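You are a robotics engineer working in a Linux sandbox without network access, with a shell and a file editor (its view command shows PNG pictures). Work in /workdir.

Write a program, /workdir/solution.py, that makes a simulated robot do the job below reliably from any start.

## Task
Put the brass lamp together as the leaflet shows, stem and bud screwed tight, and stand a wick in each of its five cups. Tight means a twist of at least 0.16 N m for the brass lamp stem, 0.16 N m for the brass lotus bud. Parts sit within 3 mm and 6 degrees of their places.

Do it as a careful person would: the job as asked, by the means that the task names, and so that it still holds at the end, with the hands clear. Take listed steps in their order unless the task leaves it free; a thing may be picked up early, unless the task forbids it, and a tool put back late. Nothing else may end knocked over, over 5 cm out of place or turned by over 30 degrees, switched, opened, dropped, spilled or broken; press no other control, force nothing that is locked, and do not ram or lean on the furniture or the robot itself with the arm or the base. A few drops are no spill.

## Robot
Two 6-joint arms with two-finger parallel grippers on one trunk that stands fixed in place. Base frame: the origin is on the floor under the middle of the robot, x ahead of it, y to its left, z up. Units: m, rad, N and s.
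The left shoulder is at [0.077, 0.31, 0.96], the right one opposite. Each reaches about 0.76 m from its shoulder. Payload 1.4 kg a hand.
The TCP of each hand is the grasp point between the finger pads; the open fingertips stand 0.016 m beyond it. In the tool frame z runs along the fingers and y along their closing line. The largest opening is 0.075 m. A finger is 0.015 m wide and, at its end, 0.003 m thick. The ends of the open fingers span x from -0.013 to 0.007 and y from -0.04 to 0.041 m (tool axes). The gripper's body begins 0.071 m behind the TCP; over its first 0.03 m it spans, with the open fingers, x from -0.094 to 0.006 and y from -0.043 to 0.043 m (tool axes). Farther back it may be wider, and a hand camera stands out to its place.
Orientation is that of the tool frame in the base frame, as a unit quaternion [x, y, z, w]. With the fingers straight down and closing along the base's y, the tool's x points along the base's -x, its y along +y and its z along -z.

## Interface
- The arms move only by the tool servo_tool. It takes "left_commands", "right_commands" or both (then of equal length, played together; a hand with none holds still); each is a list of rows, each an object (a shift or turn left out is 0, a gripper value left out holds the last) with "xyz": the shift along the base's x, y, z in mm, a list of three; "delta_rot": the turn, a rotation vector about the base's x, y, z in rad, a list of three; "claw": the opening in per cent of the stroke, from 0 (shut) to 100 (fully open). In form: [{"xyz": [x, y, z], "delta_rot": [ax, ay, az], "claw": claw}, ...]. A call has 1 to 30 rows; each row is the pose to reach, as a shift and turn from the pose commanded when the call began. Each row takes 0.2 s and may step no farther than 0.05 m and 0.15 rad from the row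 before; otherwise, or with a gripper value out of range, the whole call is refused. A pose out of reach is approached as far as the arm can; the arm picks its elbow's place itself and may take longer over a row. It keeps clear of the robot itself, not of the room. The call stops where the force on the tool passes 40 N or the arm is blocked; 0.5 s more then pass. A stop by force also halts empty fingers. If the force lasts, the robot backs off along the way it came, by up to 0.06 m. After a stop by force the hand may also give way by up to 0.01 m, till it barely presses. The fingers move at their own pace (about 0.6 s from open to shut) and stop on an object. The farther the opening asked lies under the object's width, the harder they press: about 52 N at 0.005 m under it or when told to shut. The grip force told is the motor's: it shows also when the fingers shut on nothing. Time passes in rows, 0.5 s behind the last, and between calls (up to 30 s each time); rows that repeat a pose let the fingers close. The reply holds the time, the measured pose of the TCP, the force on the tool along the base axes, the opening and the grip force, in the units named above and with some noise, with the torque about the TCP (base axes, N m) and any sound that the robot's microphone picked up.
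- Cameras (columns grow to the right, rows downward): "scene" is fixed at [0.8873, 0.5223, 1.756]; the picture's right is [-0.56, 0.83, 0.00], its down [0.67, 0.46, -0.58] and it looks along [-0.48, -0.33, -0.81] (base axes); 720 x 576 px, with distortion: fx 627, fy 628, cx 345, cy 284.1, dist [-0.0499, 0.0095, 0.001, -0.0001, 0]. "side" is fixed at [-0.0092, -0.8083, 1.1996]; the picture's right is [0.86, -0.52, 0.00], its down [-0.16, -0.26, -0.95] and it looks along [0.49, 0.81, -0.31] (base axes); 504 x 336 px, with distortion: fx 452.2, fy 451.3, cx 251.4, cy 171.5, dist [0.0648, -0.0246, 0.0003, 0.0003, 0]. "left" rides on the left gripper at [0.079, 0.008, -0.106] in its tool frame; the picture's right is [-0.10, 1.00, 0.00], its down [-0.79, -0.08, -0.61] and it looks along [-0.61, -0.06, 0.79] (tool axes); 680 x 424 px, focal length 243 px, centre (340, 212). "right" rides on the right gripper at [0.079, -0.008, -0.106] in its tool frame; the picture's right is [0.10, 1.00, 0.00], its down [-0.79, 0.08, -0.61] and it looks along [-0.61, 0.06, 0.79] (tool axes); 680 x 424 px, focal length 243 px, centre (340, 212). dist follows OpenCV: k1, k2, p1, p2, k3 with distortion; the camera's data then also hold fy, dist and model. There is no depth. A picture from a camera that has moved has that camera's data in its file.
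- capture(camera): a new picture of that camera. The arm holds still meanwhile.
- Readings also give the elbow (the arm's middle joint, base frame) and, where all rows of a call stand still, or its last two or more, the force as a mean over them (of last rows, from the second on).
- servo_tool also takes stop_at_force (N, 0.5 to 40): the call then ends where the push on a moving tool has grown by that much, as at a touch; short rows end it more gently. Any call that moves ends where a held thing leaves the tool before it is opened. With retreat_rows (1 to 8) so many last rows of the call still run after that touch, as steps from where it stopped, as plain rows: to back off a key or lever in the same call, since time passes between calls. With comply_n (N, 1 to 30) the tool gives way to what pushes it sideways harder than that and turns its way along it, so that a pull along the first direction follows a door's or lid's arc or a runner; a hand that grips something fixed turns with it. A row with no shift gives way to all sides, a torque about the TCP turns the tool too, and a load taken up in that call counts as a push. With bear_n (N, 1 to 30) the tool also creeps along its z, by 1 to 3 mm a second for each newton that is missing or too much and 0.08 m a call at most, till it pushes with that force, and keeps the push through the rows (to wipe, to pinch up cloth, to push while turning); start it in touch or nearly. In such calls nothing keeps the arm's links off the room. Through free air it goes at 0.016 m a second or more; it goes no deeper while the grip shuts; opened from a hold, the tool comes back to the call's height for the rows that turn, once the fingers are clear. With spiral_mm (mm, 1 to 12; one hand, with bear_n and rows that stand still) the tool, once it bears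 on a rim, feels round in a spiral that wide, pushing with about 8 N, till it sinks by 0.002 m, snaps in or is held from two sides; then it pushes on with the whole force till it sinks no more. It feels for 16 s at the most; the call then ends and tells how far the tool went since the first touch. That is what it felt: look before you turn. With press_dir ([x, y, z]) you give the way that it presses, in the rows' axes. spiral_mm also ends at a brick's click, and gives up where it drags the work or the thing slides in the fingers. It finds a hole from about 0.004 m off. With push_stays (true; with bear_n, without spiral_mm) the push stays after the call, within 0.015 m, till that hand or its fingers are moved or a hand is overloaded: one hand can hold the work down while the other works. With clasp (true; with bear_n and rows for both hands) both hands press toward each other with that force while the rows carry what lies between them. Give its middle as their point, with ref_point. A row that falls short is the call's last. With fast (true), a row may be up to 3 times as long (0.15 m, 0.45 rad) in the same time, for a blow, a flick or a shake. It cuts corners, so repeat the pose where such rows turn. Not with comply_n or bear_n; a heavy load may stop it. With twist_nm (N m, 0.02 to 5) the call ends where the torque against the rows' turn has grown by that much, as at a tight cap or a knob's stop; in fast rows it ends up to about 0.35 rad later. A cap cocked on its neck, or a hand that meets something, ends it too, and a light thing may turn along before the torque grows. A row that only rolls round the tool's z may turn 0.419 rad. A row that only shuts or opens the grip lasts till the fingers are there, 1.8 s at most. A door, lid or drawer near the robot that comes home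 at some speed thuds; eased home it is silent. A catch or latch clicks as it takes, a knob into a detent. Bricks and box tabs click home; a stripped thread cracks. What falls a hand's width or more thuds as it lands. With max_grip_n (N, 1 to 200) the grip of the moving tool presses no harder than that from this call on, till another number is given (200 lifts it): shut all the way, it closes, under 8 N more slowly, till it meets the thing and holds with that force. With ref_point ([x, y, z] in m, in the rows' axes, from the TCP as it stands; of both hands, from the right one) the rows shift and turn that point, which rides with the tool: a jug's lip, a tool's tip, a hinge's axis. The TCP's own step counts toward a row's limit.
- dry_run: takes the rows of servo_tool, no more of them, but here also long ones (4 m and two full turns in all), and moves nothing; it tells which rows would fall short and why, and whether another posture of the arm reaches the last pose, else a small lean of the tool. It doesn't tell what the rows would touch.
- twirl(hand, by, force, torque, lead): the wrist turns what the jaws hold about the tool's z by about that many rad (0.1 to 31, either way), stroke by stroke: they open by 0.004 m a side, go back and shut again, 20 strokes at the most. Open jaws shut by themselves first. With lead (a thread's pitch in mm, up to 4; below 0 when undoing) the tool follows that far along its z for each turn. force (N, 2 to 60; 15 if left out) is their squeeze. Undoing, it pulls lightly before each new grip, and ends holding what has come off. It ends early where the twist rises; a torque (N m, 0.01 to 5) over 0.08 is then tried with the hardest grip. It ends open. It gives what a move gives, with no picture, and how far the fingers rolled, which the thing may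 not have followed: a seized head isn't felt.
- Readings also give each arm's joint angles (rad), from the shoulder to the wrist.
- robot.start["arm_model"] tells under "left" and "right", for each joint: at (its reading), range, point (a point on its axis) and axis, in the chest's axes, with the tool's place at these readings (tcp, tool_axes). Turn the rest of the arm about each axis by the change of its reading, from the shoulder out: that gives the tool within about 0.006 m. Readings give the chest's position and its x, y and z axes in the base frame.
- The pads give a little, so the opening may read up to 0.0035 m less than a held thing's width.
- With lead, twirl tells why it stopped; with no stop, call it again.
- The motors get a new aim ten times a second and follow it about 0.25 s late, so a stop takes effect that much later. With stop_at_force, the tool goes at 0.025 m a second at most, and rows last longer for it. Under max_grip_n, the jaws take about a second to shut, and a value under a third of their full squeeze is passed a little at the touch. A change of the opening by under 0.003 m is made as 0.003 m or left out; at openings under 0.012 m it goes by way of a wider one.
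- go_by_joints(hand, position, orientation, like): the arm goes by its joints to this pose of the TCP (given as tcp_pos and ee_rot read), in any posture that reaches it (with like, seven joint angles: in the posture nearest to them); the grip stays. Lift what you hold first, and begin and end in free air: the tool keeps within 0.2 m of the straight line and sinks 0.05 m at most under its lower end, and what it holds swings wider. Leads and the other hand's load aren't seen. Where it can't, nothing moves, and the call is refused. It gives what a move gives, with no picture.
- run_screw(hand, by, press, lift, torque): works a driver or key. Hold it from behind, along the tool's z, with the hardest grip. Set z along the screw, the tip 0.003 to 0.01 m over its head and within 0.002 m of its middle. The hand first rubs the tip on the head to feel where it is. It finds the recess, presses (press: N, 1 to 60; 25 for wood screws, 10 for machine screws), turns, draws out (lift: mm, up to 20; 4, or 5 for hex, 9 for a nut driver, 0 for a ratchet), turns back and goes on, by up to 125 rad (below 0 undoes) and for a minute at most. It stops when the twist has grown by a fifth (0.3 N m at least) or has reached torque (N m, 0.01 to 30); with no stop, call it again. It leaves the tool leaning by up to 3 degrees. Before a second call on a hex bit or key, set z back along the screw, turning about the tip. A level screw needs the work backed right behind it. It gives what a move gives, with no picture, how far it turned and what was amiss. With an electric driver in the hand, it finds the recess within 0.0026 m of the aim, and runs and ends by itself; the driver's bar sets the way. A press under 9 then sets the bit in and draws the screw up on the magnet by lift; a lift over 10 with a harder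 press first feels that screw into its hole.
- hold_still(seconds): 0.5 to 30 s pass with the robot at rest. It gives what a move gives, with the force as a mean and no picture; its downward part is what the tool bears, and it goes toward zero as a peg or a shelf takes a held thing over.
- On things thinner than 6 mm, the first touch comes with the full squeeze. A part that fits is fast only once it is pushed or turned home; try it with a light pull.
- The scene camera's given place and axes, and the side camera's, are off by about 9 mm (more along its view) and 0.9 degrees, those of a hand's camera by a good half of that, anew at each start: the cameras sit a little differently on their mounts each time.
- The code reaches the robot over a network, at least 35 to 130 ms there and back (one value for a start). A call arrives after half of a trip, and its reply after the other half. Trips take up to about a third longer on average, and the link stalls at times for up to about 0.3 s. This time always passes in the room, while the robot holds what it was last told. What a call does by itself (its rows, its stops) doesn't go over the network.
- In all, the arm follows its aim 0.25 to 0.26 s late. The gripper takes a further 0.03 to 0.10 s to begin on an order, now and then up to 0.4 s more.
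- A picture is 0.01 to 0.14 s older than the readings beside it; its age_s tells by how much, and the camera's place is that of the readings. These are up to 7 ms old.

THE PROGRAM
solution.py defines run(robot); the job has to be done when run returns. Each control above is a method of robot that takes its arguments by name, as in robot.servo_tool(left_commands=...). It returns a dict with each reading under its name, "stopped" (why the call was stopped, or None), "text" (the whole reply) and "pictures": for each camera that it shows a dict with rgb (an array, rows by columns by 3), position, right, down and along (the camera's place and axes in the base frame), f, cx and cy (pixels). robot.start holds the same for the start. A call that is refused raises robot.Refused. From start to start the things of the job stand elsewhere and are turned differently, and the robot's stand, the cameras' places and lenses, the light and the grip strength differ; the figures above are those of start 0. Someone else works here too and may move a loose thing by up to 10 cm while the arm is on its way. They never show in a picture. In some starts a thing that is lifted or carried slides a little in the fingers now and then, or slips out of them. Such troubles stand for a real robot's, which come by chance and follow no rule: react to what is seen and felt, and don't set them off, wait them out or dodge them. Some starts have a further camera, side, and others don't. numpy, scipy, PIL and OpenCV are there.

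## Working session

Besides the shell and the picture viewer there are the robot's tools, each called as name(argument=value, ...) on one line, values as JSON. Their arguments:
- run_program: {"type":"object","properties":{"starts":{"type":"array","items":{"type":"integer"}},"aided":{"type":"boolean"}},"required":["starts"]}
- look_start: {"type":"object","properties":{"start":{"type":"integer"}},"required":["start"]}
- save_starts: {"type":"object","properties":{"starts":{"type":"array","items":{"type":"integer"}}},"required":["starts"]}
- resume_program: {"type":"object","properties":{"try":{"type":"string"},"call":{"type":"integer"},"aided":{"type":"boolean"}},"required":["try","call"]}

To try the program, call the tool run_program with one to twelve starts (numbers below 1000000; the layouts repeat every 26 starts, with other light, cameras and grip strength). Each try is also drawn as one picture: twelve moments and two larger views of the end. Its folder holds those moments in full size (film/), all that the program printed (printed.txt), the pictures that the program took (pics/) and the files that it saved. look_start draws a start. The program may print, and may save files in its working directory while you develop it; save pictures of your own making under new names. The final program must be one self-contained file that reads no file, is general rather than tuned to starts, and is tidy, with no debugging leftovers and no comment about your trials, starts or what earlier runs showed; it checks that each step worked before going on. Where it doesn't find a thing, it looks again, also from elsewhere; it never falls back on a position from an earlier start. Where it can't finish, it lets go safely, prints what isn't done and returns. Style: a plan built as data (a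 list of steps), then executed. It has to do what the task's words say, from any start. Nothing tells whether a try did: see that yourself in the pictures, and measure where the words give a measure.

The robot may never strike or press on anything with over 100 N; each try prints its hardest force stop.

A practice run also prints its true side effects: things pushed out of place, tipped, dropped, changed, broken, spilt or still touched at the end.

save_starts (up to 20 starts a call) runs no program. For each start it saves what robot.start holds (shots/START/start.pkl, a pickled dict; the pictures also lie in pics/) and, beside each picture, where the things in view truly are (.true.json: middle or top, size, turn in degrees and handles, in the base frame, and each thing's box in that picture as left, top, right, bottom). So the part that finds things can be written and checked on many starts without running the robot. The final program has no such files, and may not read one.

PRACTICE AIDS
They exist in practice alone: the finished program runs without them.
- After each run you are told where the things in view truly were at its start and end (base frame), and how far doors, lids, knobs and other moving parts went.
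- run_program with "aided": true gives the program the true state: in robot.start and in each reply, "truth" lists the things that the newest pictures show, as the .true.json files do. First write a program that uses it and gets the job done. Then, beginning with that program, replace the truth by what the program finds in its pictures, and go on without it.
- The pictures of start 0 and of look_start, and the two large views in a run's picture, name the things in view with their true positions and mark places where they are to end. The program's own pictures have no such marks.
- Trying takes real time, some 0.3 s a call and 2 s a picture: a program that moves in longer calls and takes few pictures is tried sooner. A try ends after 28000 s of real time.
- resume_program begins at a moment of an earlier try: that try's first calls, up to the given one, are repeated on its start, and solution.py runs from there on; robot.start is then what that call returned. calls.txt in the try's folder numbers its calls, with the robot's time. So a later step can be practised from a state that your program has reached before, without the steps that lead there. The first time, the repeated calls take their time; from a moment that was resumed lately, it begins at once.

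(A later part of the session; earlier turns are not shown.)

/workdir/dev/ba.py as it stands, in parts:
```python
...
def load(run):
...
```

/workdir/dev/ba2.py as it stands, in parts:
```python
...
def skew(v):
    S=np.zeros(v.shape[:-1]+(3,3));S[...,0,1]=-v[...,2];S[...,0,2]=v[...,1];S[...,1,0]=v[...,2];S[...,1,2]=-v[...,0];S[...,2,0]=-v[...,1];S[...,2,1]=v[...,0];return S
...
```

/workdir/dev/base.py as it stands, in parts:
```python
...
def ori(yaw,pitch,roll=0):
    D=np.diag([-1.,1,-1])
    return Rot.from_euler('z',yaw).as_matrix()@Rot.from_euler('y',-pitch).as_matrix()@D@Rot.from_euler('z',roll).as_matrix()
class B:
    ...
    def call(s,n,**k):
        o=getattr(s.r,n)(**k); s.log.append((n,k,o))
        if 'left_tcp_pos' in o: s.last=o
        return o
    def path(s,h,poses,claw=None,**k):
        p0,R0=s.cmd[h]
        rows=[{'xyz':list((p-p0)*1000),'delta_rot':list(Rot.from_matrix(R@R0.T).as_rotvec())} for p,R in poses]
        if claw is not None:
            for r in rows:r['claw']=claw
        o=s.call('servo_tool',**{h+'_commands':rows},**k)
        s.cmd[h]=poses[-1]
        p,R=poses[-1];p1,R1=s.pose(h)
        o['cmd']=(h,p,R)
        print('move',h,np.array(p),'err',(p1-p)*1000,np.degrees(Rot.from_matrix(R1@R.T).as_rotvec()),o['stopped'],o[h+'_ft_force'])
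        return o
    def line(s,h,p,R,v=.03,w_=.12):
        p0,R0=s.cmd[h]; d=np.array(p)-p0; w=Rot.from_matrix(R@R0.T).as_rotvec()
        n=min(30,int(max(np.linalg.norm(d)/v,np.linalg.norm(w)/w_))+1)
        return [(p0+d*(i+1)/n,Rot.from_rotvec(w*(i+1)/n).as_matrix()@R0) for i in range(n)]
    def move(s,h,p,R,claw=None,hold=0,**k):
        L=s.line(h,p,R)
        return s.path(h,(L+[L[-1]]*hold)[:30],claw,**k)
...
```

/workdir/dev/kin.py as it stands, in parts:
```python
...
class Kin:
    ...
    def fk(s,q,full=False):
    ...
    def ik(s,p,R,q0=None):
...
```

```bash
cd /workdir; cat > dev/fit.py <<'E'
from ba import *
run=sys.argv[1];L,V=load(run);C,R,X,ni,npi=pickle.load(open(f'dev/ba_{run}.pkl','rb'))
K={h:Kin(L[0][2]['arm_model'][h]) for h in('left','right')}
good=[i for i in range(len(V)) if ni[i]>=45]
for i in good:
    v=V[i];v['fk']=K[v['h']].fk(v['q'],True)
    p,Rt,P,A=v['fk']
    # lumped masses: elbow, wrist, hand
    pts=[(1,.5*(P[1]+P[2]),1.2),(2,.5*(P[2]+P[3]),1.0),(3,P[4],.45),(4,P[5],.4),(5,p+Rt@[-.04,0,-.09],.7)]
    v['tau']=np.array([sum(np.cross(c-P[j],[0,0,-9.8*m])@A[j] for l,c,m in pts if l>=j) for j in range(6)])
def pred(v,dq,mt):
    p,Rt,P,A=v['fk']
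    Rm=np.eye(3);t=np.zeros(3)
    for j in range(6):
        Ri=Rot.from_rotvec(A[j]*dq[j]).as_matrix();t=t+Rm@(P[j]-Ri@P[j]);Rm=Rm@Ri
    return Rm@(v['c']+Rt@mt[:3])+t, Rm@Rot.from_rotvec(Rt@mt[3:]).as_matrix()@v['R']
def res(x,comp,base,show=False):
    G=Rot.from_rotvec(x[:3]).as_matrix();out=[]
    for i in good:
        v=V[i];y=x[7:31] if v['h']=='left' else x[31:55]
        c,Rc=pred(v,y[:6]+comp*y[12:18]*v['tau'],y[6:12])
        if base:
            B=Rot.from_rotvec(y[21:24]).as_matrix();o=v['fk'][2][0];c=B@(c-o)+o+y[18:21];Rc=B@Rc
        cc=(1+x[6])*G@(C[i]-[.3,0,1])+[.3,0,1]+x[3:6]
        out.append(np.r_[(cc-c)*1000,np.degrees(Rot.from_matrix(G@R[i]@Rc.T).as_rotvec())*4])
    if show: return np.array(out)
    pr=np.r_[np.zeros(7),np.tile([1/.05]*6+[1/.005]*3+[1/.01]*3+[1/.03]*6+[1/.01]*3+[1/.03]*3,2)]
    return np.r_[np.ravel(out),x*pr*.5]
for comp,base in((0,0),(1,0),(1,1)):
    s=least_squares(res,np.zeros(55),args=(comp,base),loss='soft_l1')
    r=res(s.x,comp,base,True);x=s.x
    print('comp',comp,'base',base,'rms mm',np.sqrt((r[:,:3]**2).mean(0)),'deg',np.sqrt((r[:,3:]**2).mean(0))/4,'gauge',np.degrees(x[:3]),x[3:6]*1000,x[6]*100)
    for y in(x[7:31],x[31:55]): print('  dq',np.degrees(y[:6]),'mount',y[6:9]*1000,np.degrees(y[9:12]),'comp deg/Nm',np.degrees(y[12:18]),'base',y[18:21]*1000,np.degrees(y[21:24]))
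print(np.array([V[i]['tau'] for i in good]).std(0),np.array([V[i]['tau'] for i in good]).mean(0))
E
python3 dev/fit.py 004_start4; python3 dev/fit.py 004_start15
```

```text
comp 0 base 0 rms mm [1.97 1.46 1.85] deg [0.26 0.35 0.4 ] gauge [-0.03 -0.23 -0.8 ] [-2.85  4.99 11.41] 1.621374561272192
  dq [-1.53 -1.76  0.64  1.41 -0.74 -2.36] mount [-2.56 -3.98 -4.69] [-0.36 -0.28  0.22] comp deg/Nm [-0. -0. -0.  0.  0. -0.] base [-0. -0.  0.] [0. 0. 0.]
  dq [ 0.37 -0.46 -0.21  0.86  0.14  1.67] mount [ 1.   -0.41 -9.17] [ 0.32 -0.14  0.11] comp deg/Nm [0. 0. 0. 0. 0. 0.] base [0. 0. 0.] [0. 0. 0.]
comp 1 base 0 rms mm [1.99 1.52 1.71] deg [0.22 0.32 0.42] gauge [-0.2  -0.03 -1.06] [-1.52  2.78  6.1 ] 1.3522714147827046
  dq [-1.31 -1.5  -4.05  0.93 -1.08 -2.33] mount [-4.5  -2.97 -1.79] [-0.42 -0.28  0.19] comp deg/Nm [ 0.   -0.    0.92 -0.37  1.39  0.02] base [-0. -0.  0.] [ 0.  0. -0.]
  dq [ 0.12 -0.43 -0.35  0.49  0.28  1.65] mount [ 1.07 -0.59 -6.65] [ 0.29 -0.2   0.11] comp deg/Nm [-0.    0.02  0.1   0.19  1.6   0.35] base [0. 0. 0.] [0. 0. 0.]
comp 1 base 1 rms mm [1.4  1.25 1.28] deg [0.08 0.06 0.16] gauge [ 0.58  0.1  -1.11] [-1.91  9.08  6.58] 0.9520093871609122
  dq [-1.09 -0.63  3.42 -0.16  1.56 -3.57] mount [ 0.7   0.68 -6.78] [-0.43 -0.07  0.12] comp deg/Nm [ 0.    0.03 -0.2   0.52  1.49  0.67] base [ -0.8  -11.29   3.29] [-2.64  0.52  0.39]
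  dq [-0.02 -0.02  0.17  0.75  0.71  1.52] mount [ 1.09 -0.75 -4.97] [ 0.13 -0.35  0.09] comp deg/Nm [0.   0.05 0.01 0.46 1.48 0.15] base [ 0.8  11.29 -3.29] [ 1.39 -0.7  -0.01]
[0.   2.06 0.41 0.36 0.06 0.  ] [0.   5.82 5.63 0.67 0.01 0.  ]
comp 0 base 0 rms mm [0.46 0.7  0.5 ] deg [0.14 0.1  0.16] gauge [ 0.94 -0.93  1.84] [ 4.69  8.18 -4.29] 0.08818052774674158
  dq [-1.34  0.33  0.4  -0.15  0.24  1.2 ] mount [-0.79  4.    0.06] [-0.08  0.18 -0.16] comp deg/Nm [ 0. -0.  0. -0.  0. -0.] base [0. 0. 0.] [ 0. -0.  0.]
  dq [ 0.97  0.5  -0.25 -3.55 -1.01 -2.09] mount [3.4  3.3  3.42] [-0.11  0.03 -0.18] comp deg/Nm [0. 0. 0. 0. 0. 0.] base [0. 0. 0.] [0. 0. 0.]
comp 1 base 0 rms mm [0.45 0.67 0.47] deg [0.12 0.06 0.16] gauge [ 0.95 -0.9   1.86] [ 3.81  8.21 -4.56] 0.10559953471844395
  dq [-1.26 -0.31  0.56 -0.22  0.28  1.31] mount [-0.65  3.96  1.4 ] [-0.04  0.21 -0.16] comp deg/Nm [-0.    0.05 -0.02  0.42  0.93  0.82] base [ 0. -0.  0.] [-0. -0. -0.]
  dq [ 1.02  0.19  0.55 -3.56 -1.03 -2.06] mount [3.51 3.24 4.28] [-0.1   0.   -0.18] comp deg/Nm [ 0.    0.02 -0.13  0.31  1.19 -0.24] base [0. 0. 0.] [0. 0. 0.]
comp 1 base 1 rms mm [0.36 0.64 0.48] deg [0.08 0.05 0.16] gauge [ 1.16 -1.03  1.73] [ 3.33  7.27 -3.96] -0.0615356690684371
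  dq [-0.86 -0.24  1.12  0.13  0.09  1.34] mount [-0.92  3.98  0.48] [-0.04  0.14 -0.16] comp deg/Nm [ 0.    0.05 -0.15  0.51  1.16  0.75] base [ 1.35 -0.68 -1.54] [ 0.24 -0.41  0.31]
  dq [ 0.63 -0.43  0.54 -3.89 -0.95 -2.13] mount [3.51 3.29 5.54] [-0.12  0.01 -0.18] comp deg/Nm [-0.    0.04 -0.07  0.37  1.57 -0.22] base [-1.35  0.68  1.54] [0.16 0.35 0.22]
[0.   2.06 0.37 0.33 0.06 0.  ] [ 0.    5.7   5.69  0.72  0.01 -0.  ]
```

```bash
cd /workdir; cat > dev/fit2.py <<'E'
from ba import *
run=sys.argv[1];L,V=load(run);C,R,X,ni,npi=pickle.load(open(f'dev/ba_{run}.pkl','rb'))
K={h:Kin(L[0][2]['arm_model'][h]) for h in('left','right')}
good=[i for i in range(len(V)) if ni[i]>=45]
for i in good:
    v=V[i];v['fk']=K[v['h']].fk(v['q'],True)
    p,Rt,P,A=v['fk']
    pts=[(1,.5*(P[1]+P[2]),1.2),(2,.5*(P[2]+P[3]),1.0),(3,P[4],.45),(4,P[5],.4),(5,p+Rt@[-.04,0,-.09],.7)]
    v['tau']=np.array([sum(np.cross(c-P[j],[0,0,-9.8*m])@A[j] for l,c,m in pts if l>=j) for j in range(6)])
    v['dir']=np.sign(v['q']-V[i-1]['q'])*(V[i-1]['h']==v['h'])
def pred(v,dq,mt):
    p,Rt,P,A=v['fk']
    Rm=np.eye(3);t=np.zeros(3)
    for j in range(6):
        Ri=Rot.from_rotvec(A[j]*dq[j]).as_matrix();t=t+Rm@(P[j]-Ri@P[j]);Rm=Rm@Ri
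    return Rm@(v['c']+Rt@mt[:3])+t, Rm@Rot.from_rotvec(Rt@mt[3:]).as_matrix()@v['R']
q0=np.array([.5,.2,1.8,.9,1.57,0])
def res(x,f,show=False):
    G=Rot.from_rotvec(x[:3]).as_matrix();out=[]
    for i in good:
        v=V[i];y=x[7:37] if v['h']=='left' else x[37:67]
        c,Rc=pred(v,y[:6]+f[0]*y[12:18]*v['tau']+f[1]*y[18:24]*(v['q']-q0)+f[2]*y[24:30]*v['dir'],y[6:12])
        cc=(1+x[6])*G@(C[i]-[.3,0,1])+[.3,0,1]+x[3:6]
        out.append(np.r_[(cc-c)*1000,np.degrees(Rot.from_matrix(G@R[i]@Rc.T).as_rotvec())*4])
    if show: return np.array(out)
    pr=np.r_[np.zeros(7),np.tile([1/.05]*6+[1/.005]*3+[1/.01]*3+[1/.03]*6+[1/.03]*6+[1/.02]*6,2)]
    return np.r_[np.ravel(out),x*pr*.5]
for f in((1,1,0),(1,0,1),(1,1,1)):
    s=least_squares(res,np.zeros(67),args=(f,),loss='soft_l1')
    r=res(s.x,f,True);x=s.x
    print(f,'rms mm',np.sqrt((r[:,:3]**2).mean(0)),'deg',np.sqrt((r[:,3:]**2).mean(0))/4,'gauge',np.degrees(x[:3]),x[3:6]*1000,x[6]*100)
    for y in(x[7:37],x[37:67]): print('  dq',np.degrees(y[:6]),'mount',y[6:9]*1000,np.degrees(y[9:12]),'\n     comp',np.degrees(y[12:18]),'gain%',y[18:24]*100,'back',np.degrees(y[24:30]))
if len(sys.argv)>2:
  for i,rr in zip(good,r): print(V[i]['h'][0],V[i]['q'],V[i]['dir'].astype(int),rr[:3],rr[3:]/4)
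E
python3 dev/fit2.py 004_start4; python3 dev/fit2.py 004_start15
```

```text
(1, 1, 0) rms mm [1.03 1.21 1.31] deg [0.32 0.35 0.37] gauge [ 0.05 -0.42 -0.86] [1.43 9.2  5.37] 3.1722823764718155
  dq [-1.48  0.76 -4.54  0.48 -0.7  -2.65] mount [ 0.75  2.36 -5.07] [-0.47 -0.24  0.04] 
     comp [ 0.   -0.32  1.06 -0.44 -0.15 -0.18] gain% [-0.34  3.17 -1.4  -1.02 -1.65 -0.53] back [ 0.  0.  0. -0.  0. -0.]
  dq [ 0.35 -0.45 -2.52  0.43  0.05  1.69] mount [ 3.45 -0.94 -1.78] [ 0.42 -0.09  0.1 ] 
     comp [ 0.    0.15  0.15  0.87  0.68 -0.03] gain% [ 0.12  1.62  4.81  4.23 -1.72 -0.09] back [0. 0. 0. 0. 0. 0.]
(1, 0, 1) rms mm [1.84 1.22 1.61] deg [0.25 0.31 0.4 ] gauge [-0.21 -0.02 -1.02] [-0.88  2.77  6.27] 1.2501048188800195
  dq [-1.28 -1.54 -4.67  1.52 -0.97 -2.43] mount [-5.03 -3.26 -1.38] [-0.31 -0.57  0.19] 
     comp [-0.    0.03  1.   -0.82  2.22 -0.44] gain% [-0. -0. -0. -0. -0. -0.] back [-0.31 -0.21 -0.06 -0.14  0.05 -0.17]
  dq [ 0.07 -0.28 -1.18  0.8   0.25  1.62] mount [ 0.98 -0.45 -6.07] [ 0.3  -0.23  0.1 ] 
     comp [0.   0.02 0.18 0.03 1.26 0.18] gain% [-0.  0.  0. -0. -0. -0.] back [-0.11  0.08  0.15 -0.01 -0.04 -0.05]
(1, 1, 1) rms mm [1.12 1.05 1.24] deg [0.29 0.33 0.33] gauge [ 0.03 -0.27 -0.8 ] [0.92 8.5  4.86] 2.918459602320312
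  dq [-1.74  0.73 -4.6   0.7  -0.75 -2.63] mount [-0.6   1.   -4.26] [-0.45 -0.48  0.08] 
     comp [-0.   -0.32  1.1  -0.49 -0.04 -0.13] gain% [ 1.39  3.5  -1.69 -0.62 -1.63  0.32] back [-0.27 -0.13  0.03 -0.09  0.02 -0.18]
  dq [ 0.36 -0.33 -2.73  0.58 -0.02  1.64] mount [ 3.23 -0.93 -1.7 ] [ 0.43 -0.14  0.1 ] 
     comp [ 0.    0.14  0.2   0.82  0.6  -0.06] gain% [ 0.57  1.69  4.51  4.08 -1.22 -0.02] back [-0.15 -0.05  0.   -0.09 -0.06 -0.03]
(1, 1, 0) rms mm [0.36 0.6  0.44] deg [0.11 0.06 0.14] gauge [ 0.95 -0.91  1.87] [ 4.24  7.82 -4.39] 0.005122265568449887
  dq [-1.13  0.85 -0.27 -0.09  0.31  1.34] mount [-0.83  3.88  1.29] [-0.02  0.16 -0.16] 
     comp [ 0.   -0.09  0.1   0.28  0.2   0.04] gain% [-0.94  1.52 -0.29 -0.19 -1.11 -0.19] back [ 0. -0. -0.  0.  0. -0.]
  dq [ 0.92 -1.63  1.   -3.42 -1.05 -2.11] mount [3.45 3.2  4.96] [-0.1  -0.01 -0.18] 
     comp [-0.    0.3  -0.27  0.38  0.71 -0.25] gain% [-0.34 -2.98  0.73  0.41 -0.58  0.05] back [0. 0. 0. 0. 0. 0.]
(1, 0, 1) rms mm [0.38 0.5  0.43] deg [0.11 0.07 0.07] gauge [ 0.92 -0.89  1.89] [ 4.24  7.87 -4.68] -0.1195057463512048
  dq [-1.15 -0.15  0.2  -0.24  0.3   1.43] mount [-1.11  4.24  1.36] [-0.05  0.2  -0.16] 
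     comp [0.   0.05 0.04 0.32 0.85 0.49] gain% [-0. -0. -0.  0.  0. -0.] back [-0.16 -0.02 -0.04 -0.01 -0.04 -0.03]
  dq [ 1.03  0.37  0.15 -3.5  -1.05 -2.07] mount [3.36 3.04 4.37] [-0.06  0.03 -0.18] 
     comp [-0.    0.01 -0.08  0.22  0.69 -0.2 ] gain% [ 0.  0. -0.  0. -0. -0.] back [-0.15  0.01 -0.01 -0.04 -0.03 -0.05]
(1, 1, 1) rms mm [0.3  0.43 0.42] deg [0.11 0.06 0.06] gauge [ 0.92 -0.91  1.9 ] [ 4.24  7.92 -4.7 ] 0.019582324828608253
  dq [-1.17  0.99 -0.33 -0.22  0.3   1.43] mount [-0.76  4.26  1.36] [-0.05  0.19 -0.16] 
     comp [ 0.   -0.11  0.13  0.32  0.06  0.17] gain% [ 0.04  1.93 -0.2   0.   -0.92 -0.21] back [-0.15 -0.01 -0.03 -0.02 -0.04 -0.02]
  dq [ 1.03 -1.54  0.79 -3.39 -1.06 -2.13] mount [3.67 3.01 5.19] [-0.07  0.03 -0.17] 
     comp [ 0.    0.29 -0.24  0.37  0.65 -0.21] gain% [ 0.37 -2.81  0.9   0.49 -0.31  0.02] back [-0.17 -0.01 -0.03 -0.04 -0.02 -0.05]
```

```bash
cd /workdir; cat > dev/ba3.py <<'E'
from ba2 import *
def prep(L,V):
    K={h:Kin(L[0][2]['arm_model'][h]) for h in('left','right')}
    for i,v in enumerate(V):
        v['fk']=K[v['h']].fk(v['q'],True)
        p,Rt,P,A=v['fk']
        pts=[(1,.5*(P[1]+P[2]),1.2),(2,.5*(P[2]+P[3]),1.0),(3,P[4],.45),(4,P[5],.4),(5,p+Rt@[-.04,0,-.09],.7)]
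        v['tau']=np.array([sum(np.cross(c-P[j],[0,0,-9.8*m])@A[j] for l,c,m in pts if l>=j) for j in range(6)])
        v['dir']=np.sign(v['q']-V[i-1]['q'])*(V[i-1]['h']==v['h'])
def pred(v,dq,mt):
    p,Rt,P,A=v['fk']
    Rm=np.eye(3);t=np.zeros(3)
    for j in range(6):
        Ri=Rot.from_rotvec(A[j]*dq[j]).as_matrix();t=t+Rm@(P[j]-Ri@P[j]);Rm=Rm@Ri
    return Rm@(v['c']+Rt@mt[:3])+t, Rm@Rot.from_rotvec(Rt@mt[3:]).as_matrix()@v['R']
NP=24
def pba(V,obs,sig,sv,f=243.1):
    pi=obs[:,0].astype(int);vi=obs[:,1].astype(int);uv=obs[:,2:]
    C=np.array([v['c'] for v in V]);R=np.array([v['R'] for v in V])
    n=pi.max()+1;m=len(V);N=2*NP+6*m
    d=np.einsum('nij,nj->ni',R[vi],np.c_[(uv-[340,212])/f,np.ones(len(uv))]);d/=np.linalg.norm(d,axis=1)[:,None]
    A=np.zeros((n,3,3));b=np.zeros((n,3));P=np.eye(3)-d[:,:,None]*d[:,None,:]
    np.add.at(A,pi,P);np.add.at(b,pi,np.einsum('nij,nj->ni',P,C[vi]))
    g=np.zeros((n,3));np.add.at(g,pi,C[vi]+d*.4);g/=np.bincount(pi)[:,None]
    X=np.linalg.solve(A+.01*np.eye(3),(b+.01*g)[...,None])[...,0]
    x=np.zeros(N);pw=1/np.r_[sig,sig,np.tile(sv,m)]**2
    for it in range(50):
        D=np.zeros((m,6,N))
        for i,v in enumerate(V):
            o=0 if v['h']=='left' else NP;y=x[o:o+NP];k=2*NP+6*i
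            C[i],R[i]=pred(v,y[:6]+y[12:18]*v['tau']+y[18:24]*v['dir']+x[k:k+6],y[6:12])
            p,Rt,P,A=v['fk'];Jq=np.vstack([np.cross(A,C[i]-P).T,A.T])
            D[i,:,o:o+6]=Jq;D[i,:3,o+6:o+9]=Rt;D[i,3:,o+9:o+12]=Rt;D[i,:,o+12:o+18]=Jq*v['tau'];D[i,:,o+18:o+24]=Jq*v['dir'];D[i,:,k:k+6]=Jq
        sc=max(.5,20*.8**it)
        Y=np.einsum('nji,nj->ni',R[vi],X[pi]-C[vi]);z=np.maximum(Y[:,2],.03);xy=Y[:,:2]/z[:,None]
        r=xy*f+[340,212]-uv
        w=1/(1+(r**2).sum(1)/sc**2)/.3**2*(Y[:,2]>.03)
        Jp=np.zeros((len(r),2,3));Jp[:,0,0]=Jp[:,1,1]=f/z;Jp[:,:,2]=-xy*(f/z)[:,None]
        JX=Jp@R[vi].transpose(0,2,1)
        Jc=np.concatenate([-JX,JX@skew(X[pi]-C[vi])],2)
        Hx=np.zeros((n,3,3));np.add.at(Hx,pi,JX.transpose(0,2,1)@JX*w[:,None,None]);Hx+=np.eye(3)*10
        gx=np.zeros((n,3));np.add.at(gx,pi,np.einsum('nij,ni->nj',JX,r*w[:,None]))
        W=np.zeros((n,3,m,6));W[pi,:,vi]=JX.transpose(0,2,1)@Jc*w[:,None,None];W=W.reshape(n,3,-1)
        Hc=np.zeros((m,6,6));np.add.at(Hc,vi,Jc.transpose(0,2,1)@Jc*w[:,None,None])
        gc=np.zeros((m,6));np.add.at(gc,vi,np.einsum('nij,ni->nj',Jc,r*w[:,None]))
        from scipy.linalg import block_diag
        Hi=np.linalg.inv(Hx);HW=Hi@W
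        S=block_diag(*Hc)-W.reshape(-1,6*m).T@HW.reshape(-1,6*m);gs=gc.ravel()-np.einsum('nij,ni->j',HW,gx)
        D=D.reshape(6*m,N);HH=D.T@S@D+np.diag(pw)
        dx=-np.linalg.solve(HH,D.T@gs+pw*x);x+=dx
        X-=np.einsum('nij,nj->ni',Hi,gx)+HW@(D@dx)
    e=np.linalg.norm(r,axis=1)
    print('median px',np.median(e),'inl',(e<1).mean())
    return x,C,R,X,np.bincount(vi,e<1,minlength=m),np.bincount(pi,e<1),np.sqrt(np.diag(np.linalg.inv(HH)))
if __name__=='__main__':
    run=sys.argv[1];L,V=load(run);obs=pickle.load(open(f'dev/obs_{run}.pkl','rb'));prep(L,V)
    rad=np.radians
    sig=np.r_[[rad(2)]*6,[.004]*3,[rad(.4)]*3,rad([.01,.1,.1,.5,.5,.5]),[rad(.2)]*6]
    x,C,R,X,ni,npi,sd=pba(V,obs,sig,[rad(.1)]*6)
    for y in(x[:NP],x[NP:2*NP],sd[:NP]): print('  dq',np.degrees(y[:6]),'mount',y[6:9]*1000,np.degrees(y[9:12]),'\n     comp',np.degrees(y[12:18]),'back',np.degrees(y[18:24]))
    rv=np.degrees(x[2*NP:].reshape(-1,6));print('view resid',rv[ni>40].std(0),np.abs(rv[ni>40]).max(0))
    for nm,z0 in(('table',.75),('floor',0)):
        s=(npi>=4)&(np.abs(X[:,2]-z0)<(.02 if z0 else .1))&((X[:,1]>.1)|(X[:,1]<-.26)|(z0==0))&(X[:,0]<(.55 if run.endswith('4') else .6))
        if s.sum()<5: continue
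        f=least_squares(lambda a:(a[0]+a[1]*(X[s,0]-.4)+a[2]*X[s,1]-X[s,2]),[z0,0,0],loss='cauchy',f_scale=.001)
        print(nm,s.sum(),'z mm',f.x[0]*1000,'tilt deg',np.degrees(f.x[1:]),np.median(np.abs(f.fun))*1000)
    pickle.dump((x,C,R,X),open(f'dev/pba_{run}.pkl','wb'))
E
time python3 dev/ba3.py 004_start4; python3 dev/ba3.py 004_start15
```

```text
median px 0.2649634168926171 inl 0.8637941596896059
  dq [-0.    0.55 -0.53  1.23  1.69 -3.66] mount [ 4.57  4.12 -9.15] [-0.46  0.    0.01] 
     comp [0.   0.05 0.06 0.32 0.71 0.03] back [-0.17 -0.04  0.01  0.01 -0.06 -0.02]
  dq [-0.   -0.23  0.38  0.95  0.59  1.54] mount [ 0.16 -0.59 -3.27] [ 0.21 -0.34  0.1 ] 
     comp [ 0.    0.04 -0.01  0.44  0.55 -0.02] back [-0.14 -0.02 -0.02 -0.04 -0.04 -0.05]
  dq [0.77 0.2  0.42 0.16 0.12 0.39] mount [0.39 0.89 0.49] [0.08 0.07 0.38] 
     comp [0.01 0.02 0.07 0.1  0.35 0.5 ] back [0.03 0.03 0.03 0.03 0.03 0.02]
view resid [0.06 0.04 0.04 0.04 0.05 0.03] [0.27 0.07 0.13 0.11 0.13 0.07]
table 153 z mm 749.0100780532771 tilt deg [-0.45 -0.01] 0.4004548772827965
floor 22 z mm -2.7660152129929845 tilt deg [-0.29 -0.32] 19.44156578834471
median px 0.31053988439447294 inl 0.837666593838759
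  dq [-1.5  -0.12 -0.32  0.09  0.37  1.33] mount [-0.75  4.11  0.76] [ 0.04  0.19 -0.17] 
     comp [0.   0.05 0.06 0.34 0.39 0.04] back [-0.13 -0.03 -0.05 -0.03 -0.06 -0.04]
  dq [ 1.2  -0.1   0.26 -3.77 -1.12 -2.15] mount [3.11 3.13 5.67] [-0.02  0.   -0.2 ] 
     comp [ 0.    0.02 -0.02  0.24  0.52 -0.01] back [-0.15 -0.01 -0.04 -0.04 -0.04 -0.03]
  dq [0.14 0.17 0.41 0.15 0.1  0.39] mount [0.33 0.86 0.45] [0.07 0.06 0.38] 
     comp [0.01 0.02 0.07 0.1  0.35 0.5 ] back [0.02 0.03 0.03 0.03 0.03 0.02]
view resid [0.06 0.04 0.04 0.05 0.08 0.05] [0.18 0.12 0.1  0.14 0.17 0.11]
table 54 z mm 746.8069270201494 tilt deg [-0.06 -0.07] 0.8356305621867732
floor 25 z mm 3.812615485906516 tilt deg [ 1.9  -0.24] 10.432228277566214
real	0m1.743s
user	0m2.680s
sys	0m0.239s
```

```bash
cd /workdir; cat > dev/fric.py <<'E'
from ba import *
np.set_printoptions(precision=3,suppress=True,linewidth=200)
for run in('004_start4','004_start15'):
  L,V=load(run)
  for h in('left','right'):
    K=Kin(L[0][2]['arm_model'][h]);D=[];E=[];prev=None;ER=[];F=[]
    for n,k,o in L:
        if 'cmd' in o and o['cmd'][0]==h:
            q=np.array(o[h+'_joint angles'])[[0,1,3,4,5,6]]
            p,R=K.fk(q);ER.append(p-o[h+'_tcp_pos'])
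            qc,e=K.ik(o['cmd'][1],o['cmd'][2],q)
            rows=k[h+'_commands']
            if prev is not None and len(rows)>4:
                f=(len(rows)-3)/(len(rows)-2)
                pp=prev[1]+(o['cmd'][1]-prev[1])*f;Rp=Rot.from_rotvec(np.array(rows[-1]['delta_rot'])*f).as_matrix()@prev[2]
                qp,_=K.ik(pp,Rp,q)
                D.append(qc-qp);E.append(q-qc)
            prev=o['cmd']
    D=np.array(D);E=np.array(E);ER=np.array(ER)*1000
    print(run,h,'fk err',ER.mean(0),ER.std(0))
    for j in range(6):
        a=E[D[:,j]>.005,j]*1000;b=E[D[:,j]<-.005,j]*1000
        print('  j',j+1,'pos',np.round(np.sort(a)).astype(int),'neg',np.round(np.sort(b)).astype(int))
E
python3 dev/fric.py
```

```text
004_start4 left fk err [ 0.068 -0.016 -0.019] [0.219 0.234 0.23 ]
  j 1 pos [-8 -7 -7 -7 -6 -6 -6 -6 -6 -5 -5 -5 -4 -4] neg [2 3 3 3 4 4 5 6 6 7 7 8]
  j 2 pos [-18 -15 -14 -14 -14 -13 -13 -13 -11 -11 -11  -9  -8  -7  -5] neg [ 5  8  9  9 10 10 11 12 13]
  j 3 pos [-13 -13 -11  -8  -7  -6  -5  -4  -2  -2  -1   0   0] neg [ 9  9 10 10 14 14 14 15 17 17 18 18 19]
  j 4 pos [-15 -13 -13 -12 -12 -11 -10 -10 -10 -10  -8  -7  -7  -5  -5  -4  -3] neg [ 0  1  1  5  6  7  9 10 13]
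  j 5 pos [-11 -10  -9  -8  -6  -6  -6  -5  -5  -5  -4] neg [1 1 2 2 3 3 4 4 5 6 7 9]
  j 6 pos [-11  -8  -8  -8  -7  -6  -6  -5  -5  -5  -5  -5  -1] neg [ 2  4  4  5  5  6  7  7  8  8  9 10 10 10]
004_start4 right fk err [-0.065  0.015 -0.033] [0.222 0.184 0.229]
  j 1 pos [-9 -6 -5 -5 -4 -3 -3 -2 -2 -2 -1 -1] neg [1 1 2 3 3 3 5 5 6 7 7 9 9]
  j 2 pos [-20 -18 -14 -14 -13 -13 -11 -10 -10 -10 -10  -9  -9  -9  -7] neg [ 6  6  6  7  9 10 10 12 14]
  j 3 pos [-9 -9 -8 -7 -7 -6] neg [-2  5  6  7  8  9  9  9 10 11 14 15 16 17 19 23]
  j 4 pos [-14 -10 -10 -10  -9  -9  -9  -7  -7  -6  -5  -5  -4  -3   4] neg [ 6  7  8  8  9 11 11 11]
  j 5 pos [-9 -9 -7 -7 -6 -5 -5 -3 -2 -2] neg [3 5 5 6 6 7 9 9 9 9]
  j 6 pos [-9 -7 -6 -6 -5 -5 -5 -4 -3 -3 -2 -2 -1  0] neg [ 0  3  3  4  4  4  5  6  7 10 12 12]
004_start15 left fk err [-0.01  -0.069  0.   ] [0.261 0.199 0.248]
  j 1 pos [-8 -7 -6 -5 -5 -5 -5 -5 -4 -4 -4 -3 -3 -1] neg [2 2 2 3 4 5 5 6 6 7 7 8]
  j 2 pos [-16 -15 -15 -15 -14 -14 -13 -11 -11 -11 -10 -10  -9  -7  -6] neg [ 6  8  9  9 11 11 12 13 14]
  j 3 pos [-14 -13 -12 -11 -11  -9  -8  -7  -7  -7  -7  -5  -4] neg [ 8  8  9 12 14 16 16 16 16 17 17 18 19]
  j 4 pos [-13 -13 -12 -12 -12 -12 -11 -11 -11  -9  -8  -8  -8  -7  -5  -5  -1] neg [ 7  7  8  8  8 11 11 11 12]
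  j 5 pos [-10 -10  -8  -8  -8  -7  -7  -6  -6  -5  -5] neg [ 1  4  5  6  7  8  9 10 11 13 14 14]
  j 6 pos [-8 -7 -7 -6 -6 -6 -6 -5 -4 -4 -3 -3 -2] neg [ 3  5  5  7  8  8  9  9 10 12 12 12 13 14]
004_start15 right fk err [ 0.034 -0.009 -0.066] [0.23  0.195 0.257]
  j 1 pos [-9 -8 -7 -6 -6 -4 -4 -4 -4 -3 -3 -2] neg [ 2  3  3  3  4  5  5  6  6  6  7  9 15]
  j 2 pos [-15 -14 -13 -13 -12 -11 -11 -10 -10  -9  -9  -7  -6  -5  -3] neg [ 6  8  9 10 11 12 12 13 15]
  j 3 pos [-13 -13 -12 -10  -8  -4] neg [-1  7  8  9  9  9 11 11 11 11 12 12 13 15 16 18]
  j 4 pos [-15  -9  -8  -7  -7  -6  -6  -6  -6  -5  -5  -4  -4  -3   1] neg [ 4  5  7  7  9  9 15 19]
  j 5 pos [-11 -10  -9  -9  -8  -7  -7  -7  -5  -3] neg [ 4  7  8  8  8  9  9 10 12 15]
  j 6 pos [-10  -9  -9  -8  -8  -8  -7  -7  -7  -6  -5  -5  -5  -4] neg [ 1  3  4  5  7  9  9  9 10 10 12 14]
```

```bash
cd /workdir; cat dev/base.py | sed "s/        print('move'/        if 0: print('move'/" > solution.py; sed -n '/^class Kin/,/^def ori/p' dev/kin.py | head -n -1 >> solution.py; cat >> solution.py <<'E'
def run(robot):
    b=B(robot); rng=np.random.default_rng(1);h='right'
    k=Kin(robot.start['arm_model'][h]);f=open('out.txt','w')
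    np.set_printoptions(precision=1)
    def Q():
        return np.array(b.last[h+'_joint angles'])[[0,1,3,4,5,6]]
    p=np.array([.38,-.4,.9]);R=ori(-.3,.2)
    b.move(h,p,R,hold=2);q0,_=k.ik(p,R)
    for d in list(range(0,33,4))+list(range(28,-33,-4)):
        o=b.path(h,[k.fk(q0+d*.001)]);print('step',d,(Q()-q0)*1000,o[h+'_ft_force'],o[h+'_moment'],file=f)
    b.call('hold_still',seconds=3);print('held',(Q()-q0)*1000,file=f)
    db=np.array([6,11,11,9,7,7])*.001
    for mode in range(4):
      for t in range(6):
        p=np.array([.38,-.4,.9])+rng.uniform(-.03,.03,3);R=ori(-.3+rng.uniform(-.1,.1),.2+rng.uniform(-.1,.1))
        q0,_=k.ik(p,R);L=b.line(h,p,R)
        if mode==0: L+=[k.fk(q0+db*a) for a in (2.5,-2.2,1.9,-1.6,1.4,-1.2,1,-.8,.5,0)]
        if mode==1: L+=[k.fk(q0+db*a) for a in (1.6,1.6,-1.45,-1.45,1.3,1.3,-1.15,-1.15,1,1,-.85,-.85,.7,.7,-.5,-.5,0)]
        b.path(h,L)
        s=[(np.array(b.last[h+'_tcp_pos'])-p)*1000]
        if mode==2:
            qc=q0.copy()
            for i in range(4):
                e=q0-Q();qc=np.where(np.abs(e)>.0012,q0+db*np.sign(e)*.8,q0) if i==0 else np.where(np.abs(e)>.0012,np.where(np.sign(qc-q0)==np.sign(e),qc+e,q0+db*np.sign(e)*.7),q0+.5*(qc-q0))
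                b.path(h,[k.fk(qc)]*2);s.append((np.array(b.last[h+'_tcp_pos'])-p)*1000)
        if mode==3:
            b.path(h,[k.fk(q0+db*a) for a in (2.5,-2.2,1.9,-1.6,1.4,-1.2,1,-.8,.5,0)]);qc=q0.copy()
            s.append((np.array(b.last[h+'_tcp_pos'])-p)*1000)
            for i in range(2):
                qc=qc+(q0-Q())
                b.path(h,[k.fk(qc+db*a) for a in (2.5,-2.2,1.9,-1.6,1.4,-1.2,1,-.8,.5,0)]);s.append((np.array(b.last[h+'_tcp_pos'])-p)*1000)
        print('mode',mode,*s,(Q()-q0)*1000,file=f)
    f.close()
E
```

```text
(no output)
```

run_program(starts=[4])

```text
start 4: the program ran to its end; ended at 156 s after 93 calls; force stops 0; side effects: none; picture: runs/005_start4/film.png
truly, at the start (base frame, m): brass lamp foot middle [0.422, 0.216, 0.784], turned 169.0 degrees; brass drip dish middle [0.49, 0.0, 0.771], turned -93.0 degrees; five-cup lamp ring middle [0.444, -0.118, 0.772], turned -93.0 degrees; cotton wick middle [0.309, 0.003, 0.757], turned 85.0 degrees; cotton wick middle [0.433, -0.262, 0.757], turned 177.0 degrees; cotton wick middle [0.399, 0.025, 0.779], turned -59.0 degrees; cotton wick middle [0.34, -0.241, 0.766], turned 40.0 degrees; cotton wick middle [0.34, -0.132, 0.779], turned -79.0 degrees; brass lamp stem middle [0.509, -0.202, 0.827], turned -93.0 degrees; brass lotus bud middle [0.568, -0.18, 0.763], turned 10.0 degrees; sponge middle [0.4, -0.59, 0.766]; lamp parts board middle [0.446, -0.083, 0.762], turned -93.0 degrees
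truly, at the end (base frame, m): brass lamp foot middle [0.422, 0.216, 0.784], turned 169.0 degrees; brass drip dish middle [0.49, 0.0, 0.771], turned -93.0 degrees; five-cup lamp ring middle [0.444, -0.118, 0.772], turned -93.0 degrees; cotton wick middle [0.309, 0.003, 0.757], turned 85.0 degrees; cotton wick middle [0.433, -0.262, 0.757], turned 177.0 degrees; cotton wick middle [0.399, 0.025, 0.779], turned -59.0 degrees; cotton wick middle [0.34, -0.241, 0.766], turned 40.0 degrees; cotton wick middle [0.34, -0.132, 0.779], turned -79.0 degrees; brass lamp stem middle [0.509, -0.202, 0.827], turned -93.0 degrees; brass lotus bud middle [0.568, -0.18, 0.763], turned 10.0 degrees; sponge middle [0.4, -0.59, 0.766]; umbrella switch middle [0.674, -0.382, 0.802], turned to -0.0 degrees (shut 0.0, open 24.0); carousel switch middle [0.674, -0.429, 0.802], turned to -0.0 degrees (shut 0.0, open 24.0); swing switch middle [0.674, -0.335, 0.802], turned to -0.0 degrees (shut 0.0, open 24.0); lights switch middle [0.675, -0.476, 0.802], turned to 24.0 degrees (shut 0.0, open 24.0); speed dial middle [0.675, -0.543, 0.813], turned to 60.0 degrees (shut 0.0, open 120.0)
truly, parts that move: umbrella switch turns from 0 (shut) to 24 (open) degrees: -0 at the start, -0 to -0 on the way, -0 at the end; carousel switch turns from 0 (shut) to 24 (open) degrees: -0 at the start, -0 to -0 on the way, -0 at the end; swing switch turns from 0 (shut) to 24 (open) degrees: -0 at the start, -0 to -0 on the way, -0 at the end; lights switch turns from 0 (shut) to 24 (open) degrees: 24 at the start, 24 to 24 on the way, 24 at the end; speed dial turns from 0 (shut) to 120 (open) degrees: 60 at the start, 60 to 60 on the way, 60 at the end
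```

```bash
cd /workdir; cat $(ls -d runs/* | tail -1)/out.txt
```

```text
step 0 [ -4.  -14.5   7.4   3.5  -6.1  -6. ] [-1.1, 0.2, 0.6] [0.03, 0.04, 0.05]
step 4 [ 1.  -4.5  7.4  5.5 -4.1 -4. ] [-1.1, -0.4, -0.8] [0.01, -0.05, 0.01]
step 8 [ 6.  -2.5  7.4  5.5  5.9  6. ] [-2.3, 0.7, -0.5] [-0.02, -0.05, -0.01]
step 12 [8.  1.5 7.4 6.5 5.9 8. ] [-1.0, -0.9, 0.7] [0.02, -0.02, 0.01]
step 16 [12.   6.5  8.4 10.5  9.9  8. ] [0.4, -0.8, 0.5] [0.0, 0.02, 0.02]
step 20 [17.   8.5 14.4 12.5 12.9 13. ] [-0.4, -0.3, 1.5] [0.02, 0.03, 0.01]
step 24 [22.  15.5 19.4 17.5 21.9 20. ] [-0.7, -0.6, 0.5] [0.04, -0.05, 0.03]
step 28 [25.  20.5 21.4 20.5 22.9 22. ] [2.2, -0.4, 0.6] [0.05, -0.03, 0.03]
step 32 [29.  21.5 26.4 24.5 24.9 29. ] [0.5, -0.7, 0.7] [-0.04, -0.04, 0.01]
step 28 [27.  21.5 26.4 24.5 24.9 27. ] [-0.7, 0.4, 0.2] [-0.04, -0.02, 0.02]
step 24 [25.  21.5 26.4 24.5 24.9 27. ] [-0.9, 1.0, -1.1] [-0.03, 0.02, -0.03]
step 20 [24.  21.5 24.4 24.5 24.9 27. ] [0.0, 0.5, 0.2] [0.0, 0.02, 0.01]
step 16 [20.  20.5 21.4 20.5 21.9 19. ] [1.5, -0.4, 0.3] [0.02, 0.01, 0.02]
step 12 [19.  20.5 19.4 20.5 19.9 19. ] [-1.4, 0.6, -0.6] [-0.01, 0.02, 0.0]
step 8 [12.  20.5 12.4 15.5 10.9 15. ] [1.7, -0.4, -0.3] [-0.01, 0.05, -0.02]
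step 4 [10.  15.5 10.4 10.5 10.9 13. ] [-0.8, 1.1, -1.0] [-0.04, 0.01, -0.01]
step 0 [6.  9.5 7.4 5.5 5.9 6. ] [2.8, -0.4, -0.9] [-0.02, 0.06, -0.02]
step -4 [-1.   8.5  5.4  3.5  0.9  3. ] [-1.1, 0.4, -1.6] [-0.05, 0.02, -0.03]
step -8 [-2.   6.5 -5.6  1.5 -3.1 -0. ] [3.0, 0.1, -1.0] [-0.03, 0.06, -0.09]
step -12 [-8.   2.5 -5.6 -1.5 -8.1 -6. ] [-1.9, 1.0, -1.4] [-0.02, 0.01, -0.02]
step -16 [-11.   -2.5 -12.6  -5.5 -10.1 -13. ] [2.4, 0.9, -1.0] [0.0, 0.06, -0.03]
step -20 [-16.   -7.5 -12.6 -10.5 -15.1 -14. ] [-0.2, 0.6, -1.6] [0.0, 0.04, -0.04]
step -24 [-18.   -9.5 -19.6 -12.5 -17.1 -16. ] [0.5, 0.7, -2.1] [-0.03, -0.01, -0.03]
step -28 [-25.  -18.5 -20.6 -19.5 -22.1 -21. ] [-1.6, 0.7, -1.0] [0.01, -0.04, -0.02]
step -32 [-27.  -19.5 -22.6 -24.5 -22.1 -23. ] [-1.1, 0.6, -1.9] [0.0, 0.03, -0.01]
held [-27.  -19.5 -22.6 -24.5 -22.1 -23. ]
mode 0 [-0.5  0.1  0.4] [ 1.3  3.6 -6.   7.2  0.4 -4.1]
mode 0 [-0.7  0.4 -0.1] [ 1.7  1.8 -1.   4.1 -0.7 -0.2]
mode 0 [-1.3  1.2 -0.9] [2.9 1.1 4.8 2.1 1.6 2.1]
mode 0 [-0.8 -0.1 -1.3] [-0.1  2.4  2.  -0.4  3.4 -1.5]
mode 0 [-1.3  0.3 -1.3] [ 0.   2.3  1.8  3.6  1.  -0. ]
mode 0 [-1.4  0.5 -1.1] [0.3 2.2 2.  3.3 1.8 1. ]
mode 1 [-0.9  0.  -0.5] [-0.8  0.8  1.1  2.6  0.6 -3.4]
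mode 1 [0.4 0.2 0.3] [ 0.5  2.5 -2.8  3.1  0.1  1.2]
mode 1 [ 0.  -0.1 -0.1] [-0.7  1.2  0.2 -0.5 -0.5 -0.7]
mode 1 [-0.5 -0.5  0. ] [ 0.6 -2.6  1.6 -1.2  3.   0.6]
mode 1 [-0.2  0.4  0.2] [ 1.   1.3 -2.4  3.8  1.   2.4]
mode 1 [-1.1  0.4 -1.2] [-0.3  1.5  4.3  0.9  0.   1.4]
mode 2 [-3.2  1.6  1.1] [-0.2 -0.5 -0.4] [-0.1  0.3 -0.3] [-0.5  0.2 -0.3] [0.5 0.3 0.1] [ 0.9 -1.   0.1 -2.2 -0.6 -1.2]
mode 2 [-0.2 -1.7 -1.9] [-0.4  0.7 -1.4] [-0.4 -0.8  0.3] [-0.   0.5 -0.3] [-0.2 -0.2 -0.1] [-1.  -0.7  0.9 -0.3  0.1  0.6]
mode 2 [-0.8 -0.  -1.2] [ 0.5 -0.  -0.1] [-0.6 -0.2  0.6] [-0.  -0.3  0.4] [ 0.7 -0.4  0.5] [-0.1 -2.3  0.2 -1.5 -1.5 -1.7]
mode 2 [ 0.1 -1.7 -1.1] [-0.1  0.1 -0.1] [-1.1 -0.2 -0.7] [-0.6 -0.1 -0.6] [-0.4 -0.  -0.6] [ 1.1  0.6  0.8  0.7 -0.1  1.1]
mode 2 [-1.3  2.4  0.7] [-0.9 -1.  -0.5] [0.9 0.1 0.6] [ 0.6 -1.1  0.9] [0.8 0.9 0.4] [ 1.6 -0.7 -0.9 -0.8 -2.3  2.7]
mode 2 [ 0.7 -1.  -1.9] [ 0.   1.3 -1.4] [-0.8  0.1 -0.1] [-1.7 -0.2 -0.7] [ 0.5  1.2 -0.5] [ 3.6  3.7 -0.9 -0.2  0.4  2.3]
mode 3 [-0.2  2.4  0. ] [-1.2  0.8 -1.2] [-0.2 -0.1  0.1] [ 0.9 -0.2  0.8] [ 1.3 -1.4 -0.8 -2.   1.6  1. ]
mode 3 [ 0.7  1.7 -1.2] [-0.8  0.8 -1.3] [ 0.9 -0.6  0.4] [-0.4 -0.8 -0.6] [-1.4 -0.1  1.7 -3.4  1.3  1.3]
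mode 3 [-2.3 -1.  -4. ] [ 0.1 -0.4 -1.1] [-1.6  0.8 -0. ] [1.3 0.2 0.8] [ 1.6 -1.2 -2.8 -1.6 -2.2 -3.1]
mode 3 [ 0.7 -0.6  4.8] [-1.1  0.7 -1.5] [ 0.5 -0.5  1.1] [ 0.8 -0.6  0. ] [ 0.5 -0.7  0.7 -4.6  2.7  5.7]
mode 3 [ 0.7  0.4 -1. ] [-0.8  1.1 -0.2] [-0.2 -0.7 -0.9] [ 1.7 -0.6  1. ] [-2.  -0.7 -4.7 -0.8 -3.2  3.7]
mode 3 [-2.1  0.3 -6.3] [-0.7  1.  -0.6] [-0.  -0.5 -0.6] [-0.6  0.7 -1.4] [ 1.7  1.4  2.  -0.3  0.8  0.3]
```

```bash
cd /workdir
python3 - <<'E'
import sys;sys.path.insert(0,'dev')
from ba import *
L,V=load('004_start4')
A=np.median(np.array([v['rgb'] for v in V if v['h']=='right']),0).astype(np.uint8)[:,:,::-1]
A=np.clip(A*1.8,0,255).astype(np.uint8)
im=cv2.resize(A[160:424,130:530],None,fx=4,fy=4,interpolation=cv2.INTER_CUBIC)
for u in range(140,530,20):
    cv2.line(im,((u-130)*4+2,0),((u-130)*4+2,8),(0,0,255));cv2.putText(im,str(u),((u-130)*4-12,20),0,.4,(0,0,255))
for u in range(160,424,20):
    cv2.line(im,(0,(u-160)*4+2),(8,(u-160)*4+2),(0,0,255));cv2.putText(im,str(u),(10,(u-160)*4+6),0,.4,(0,0,255))
cv2.imwrite('v/a.png',im)
E
```

```text
(no output)
```

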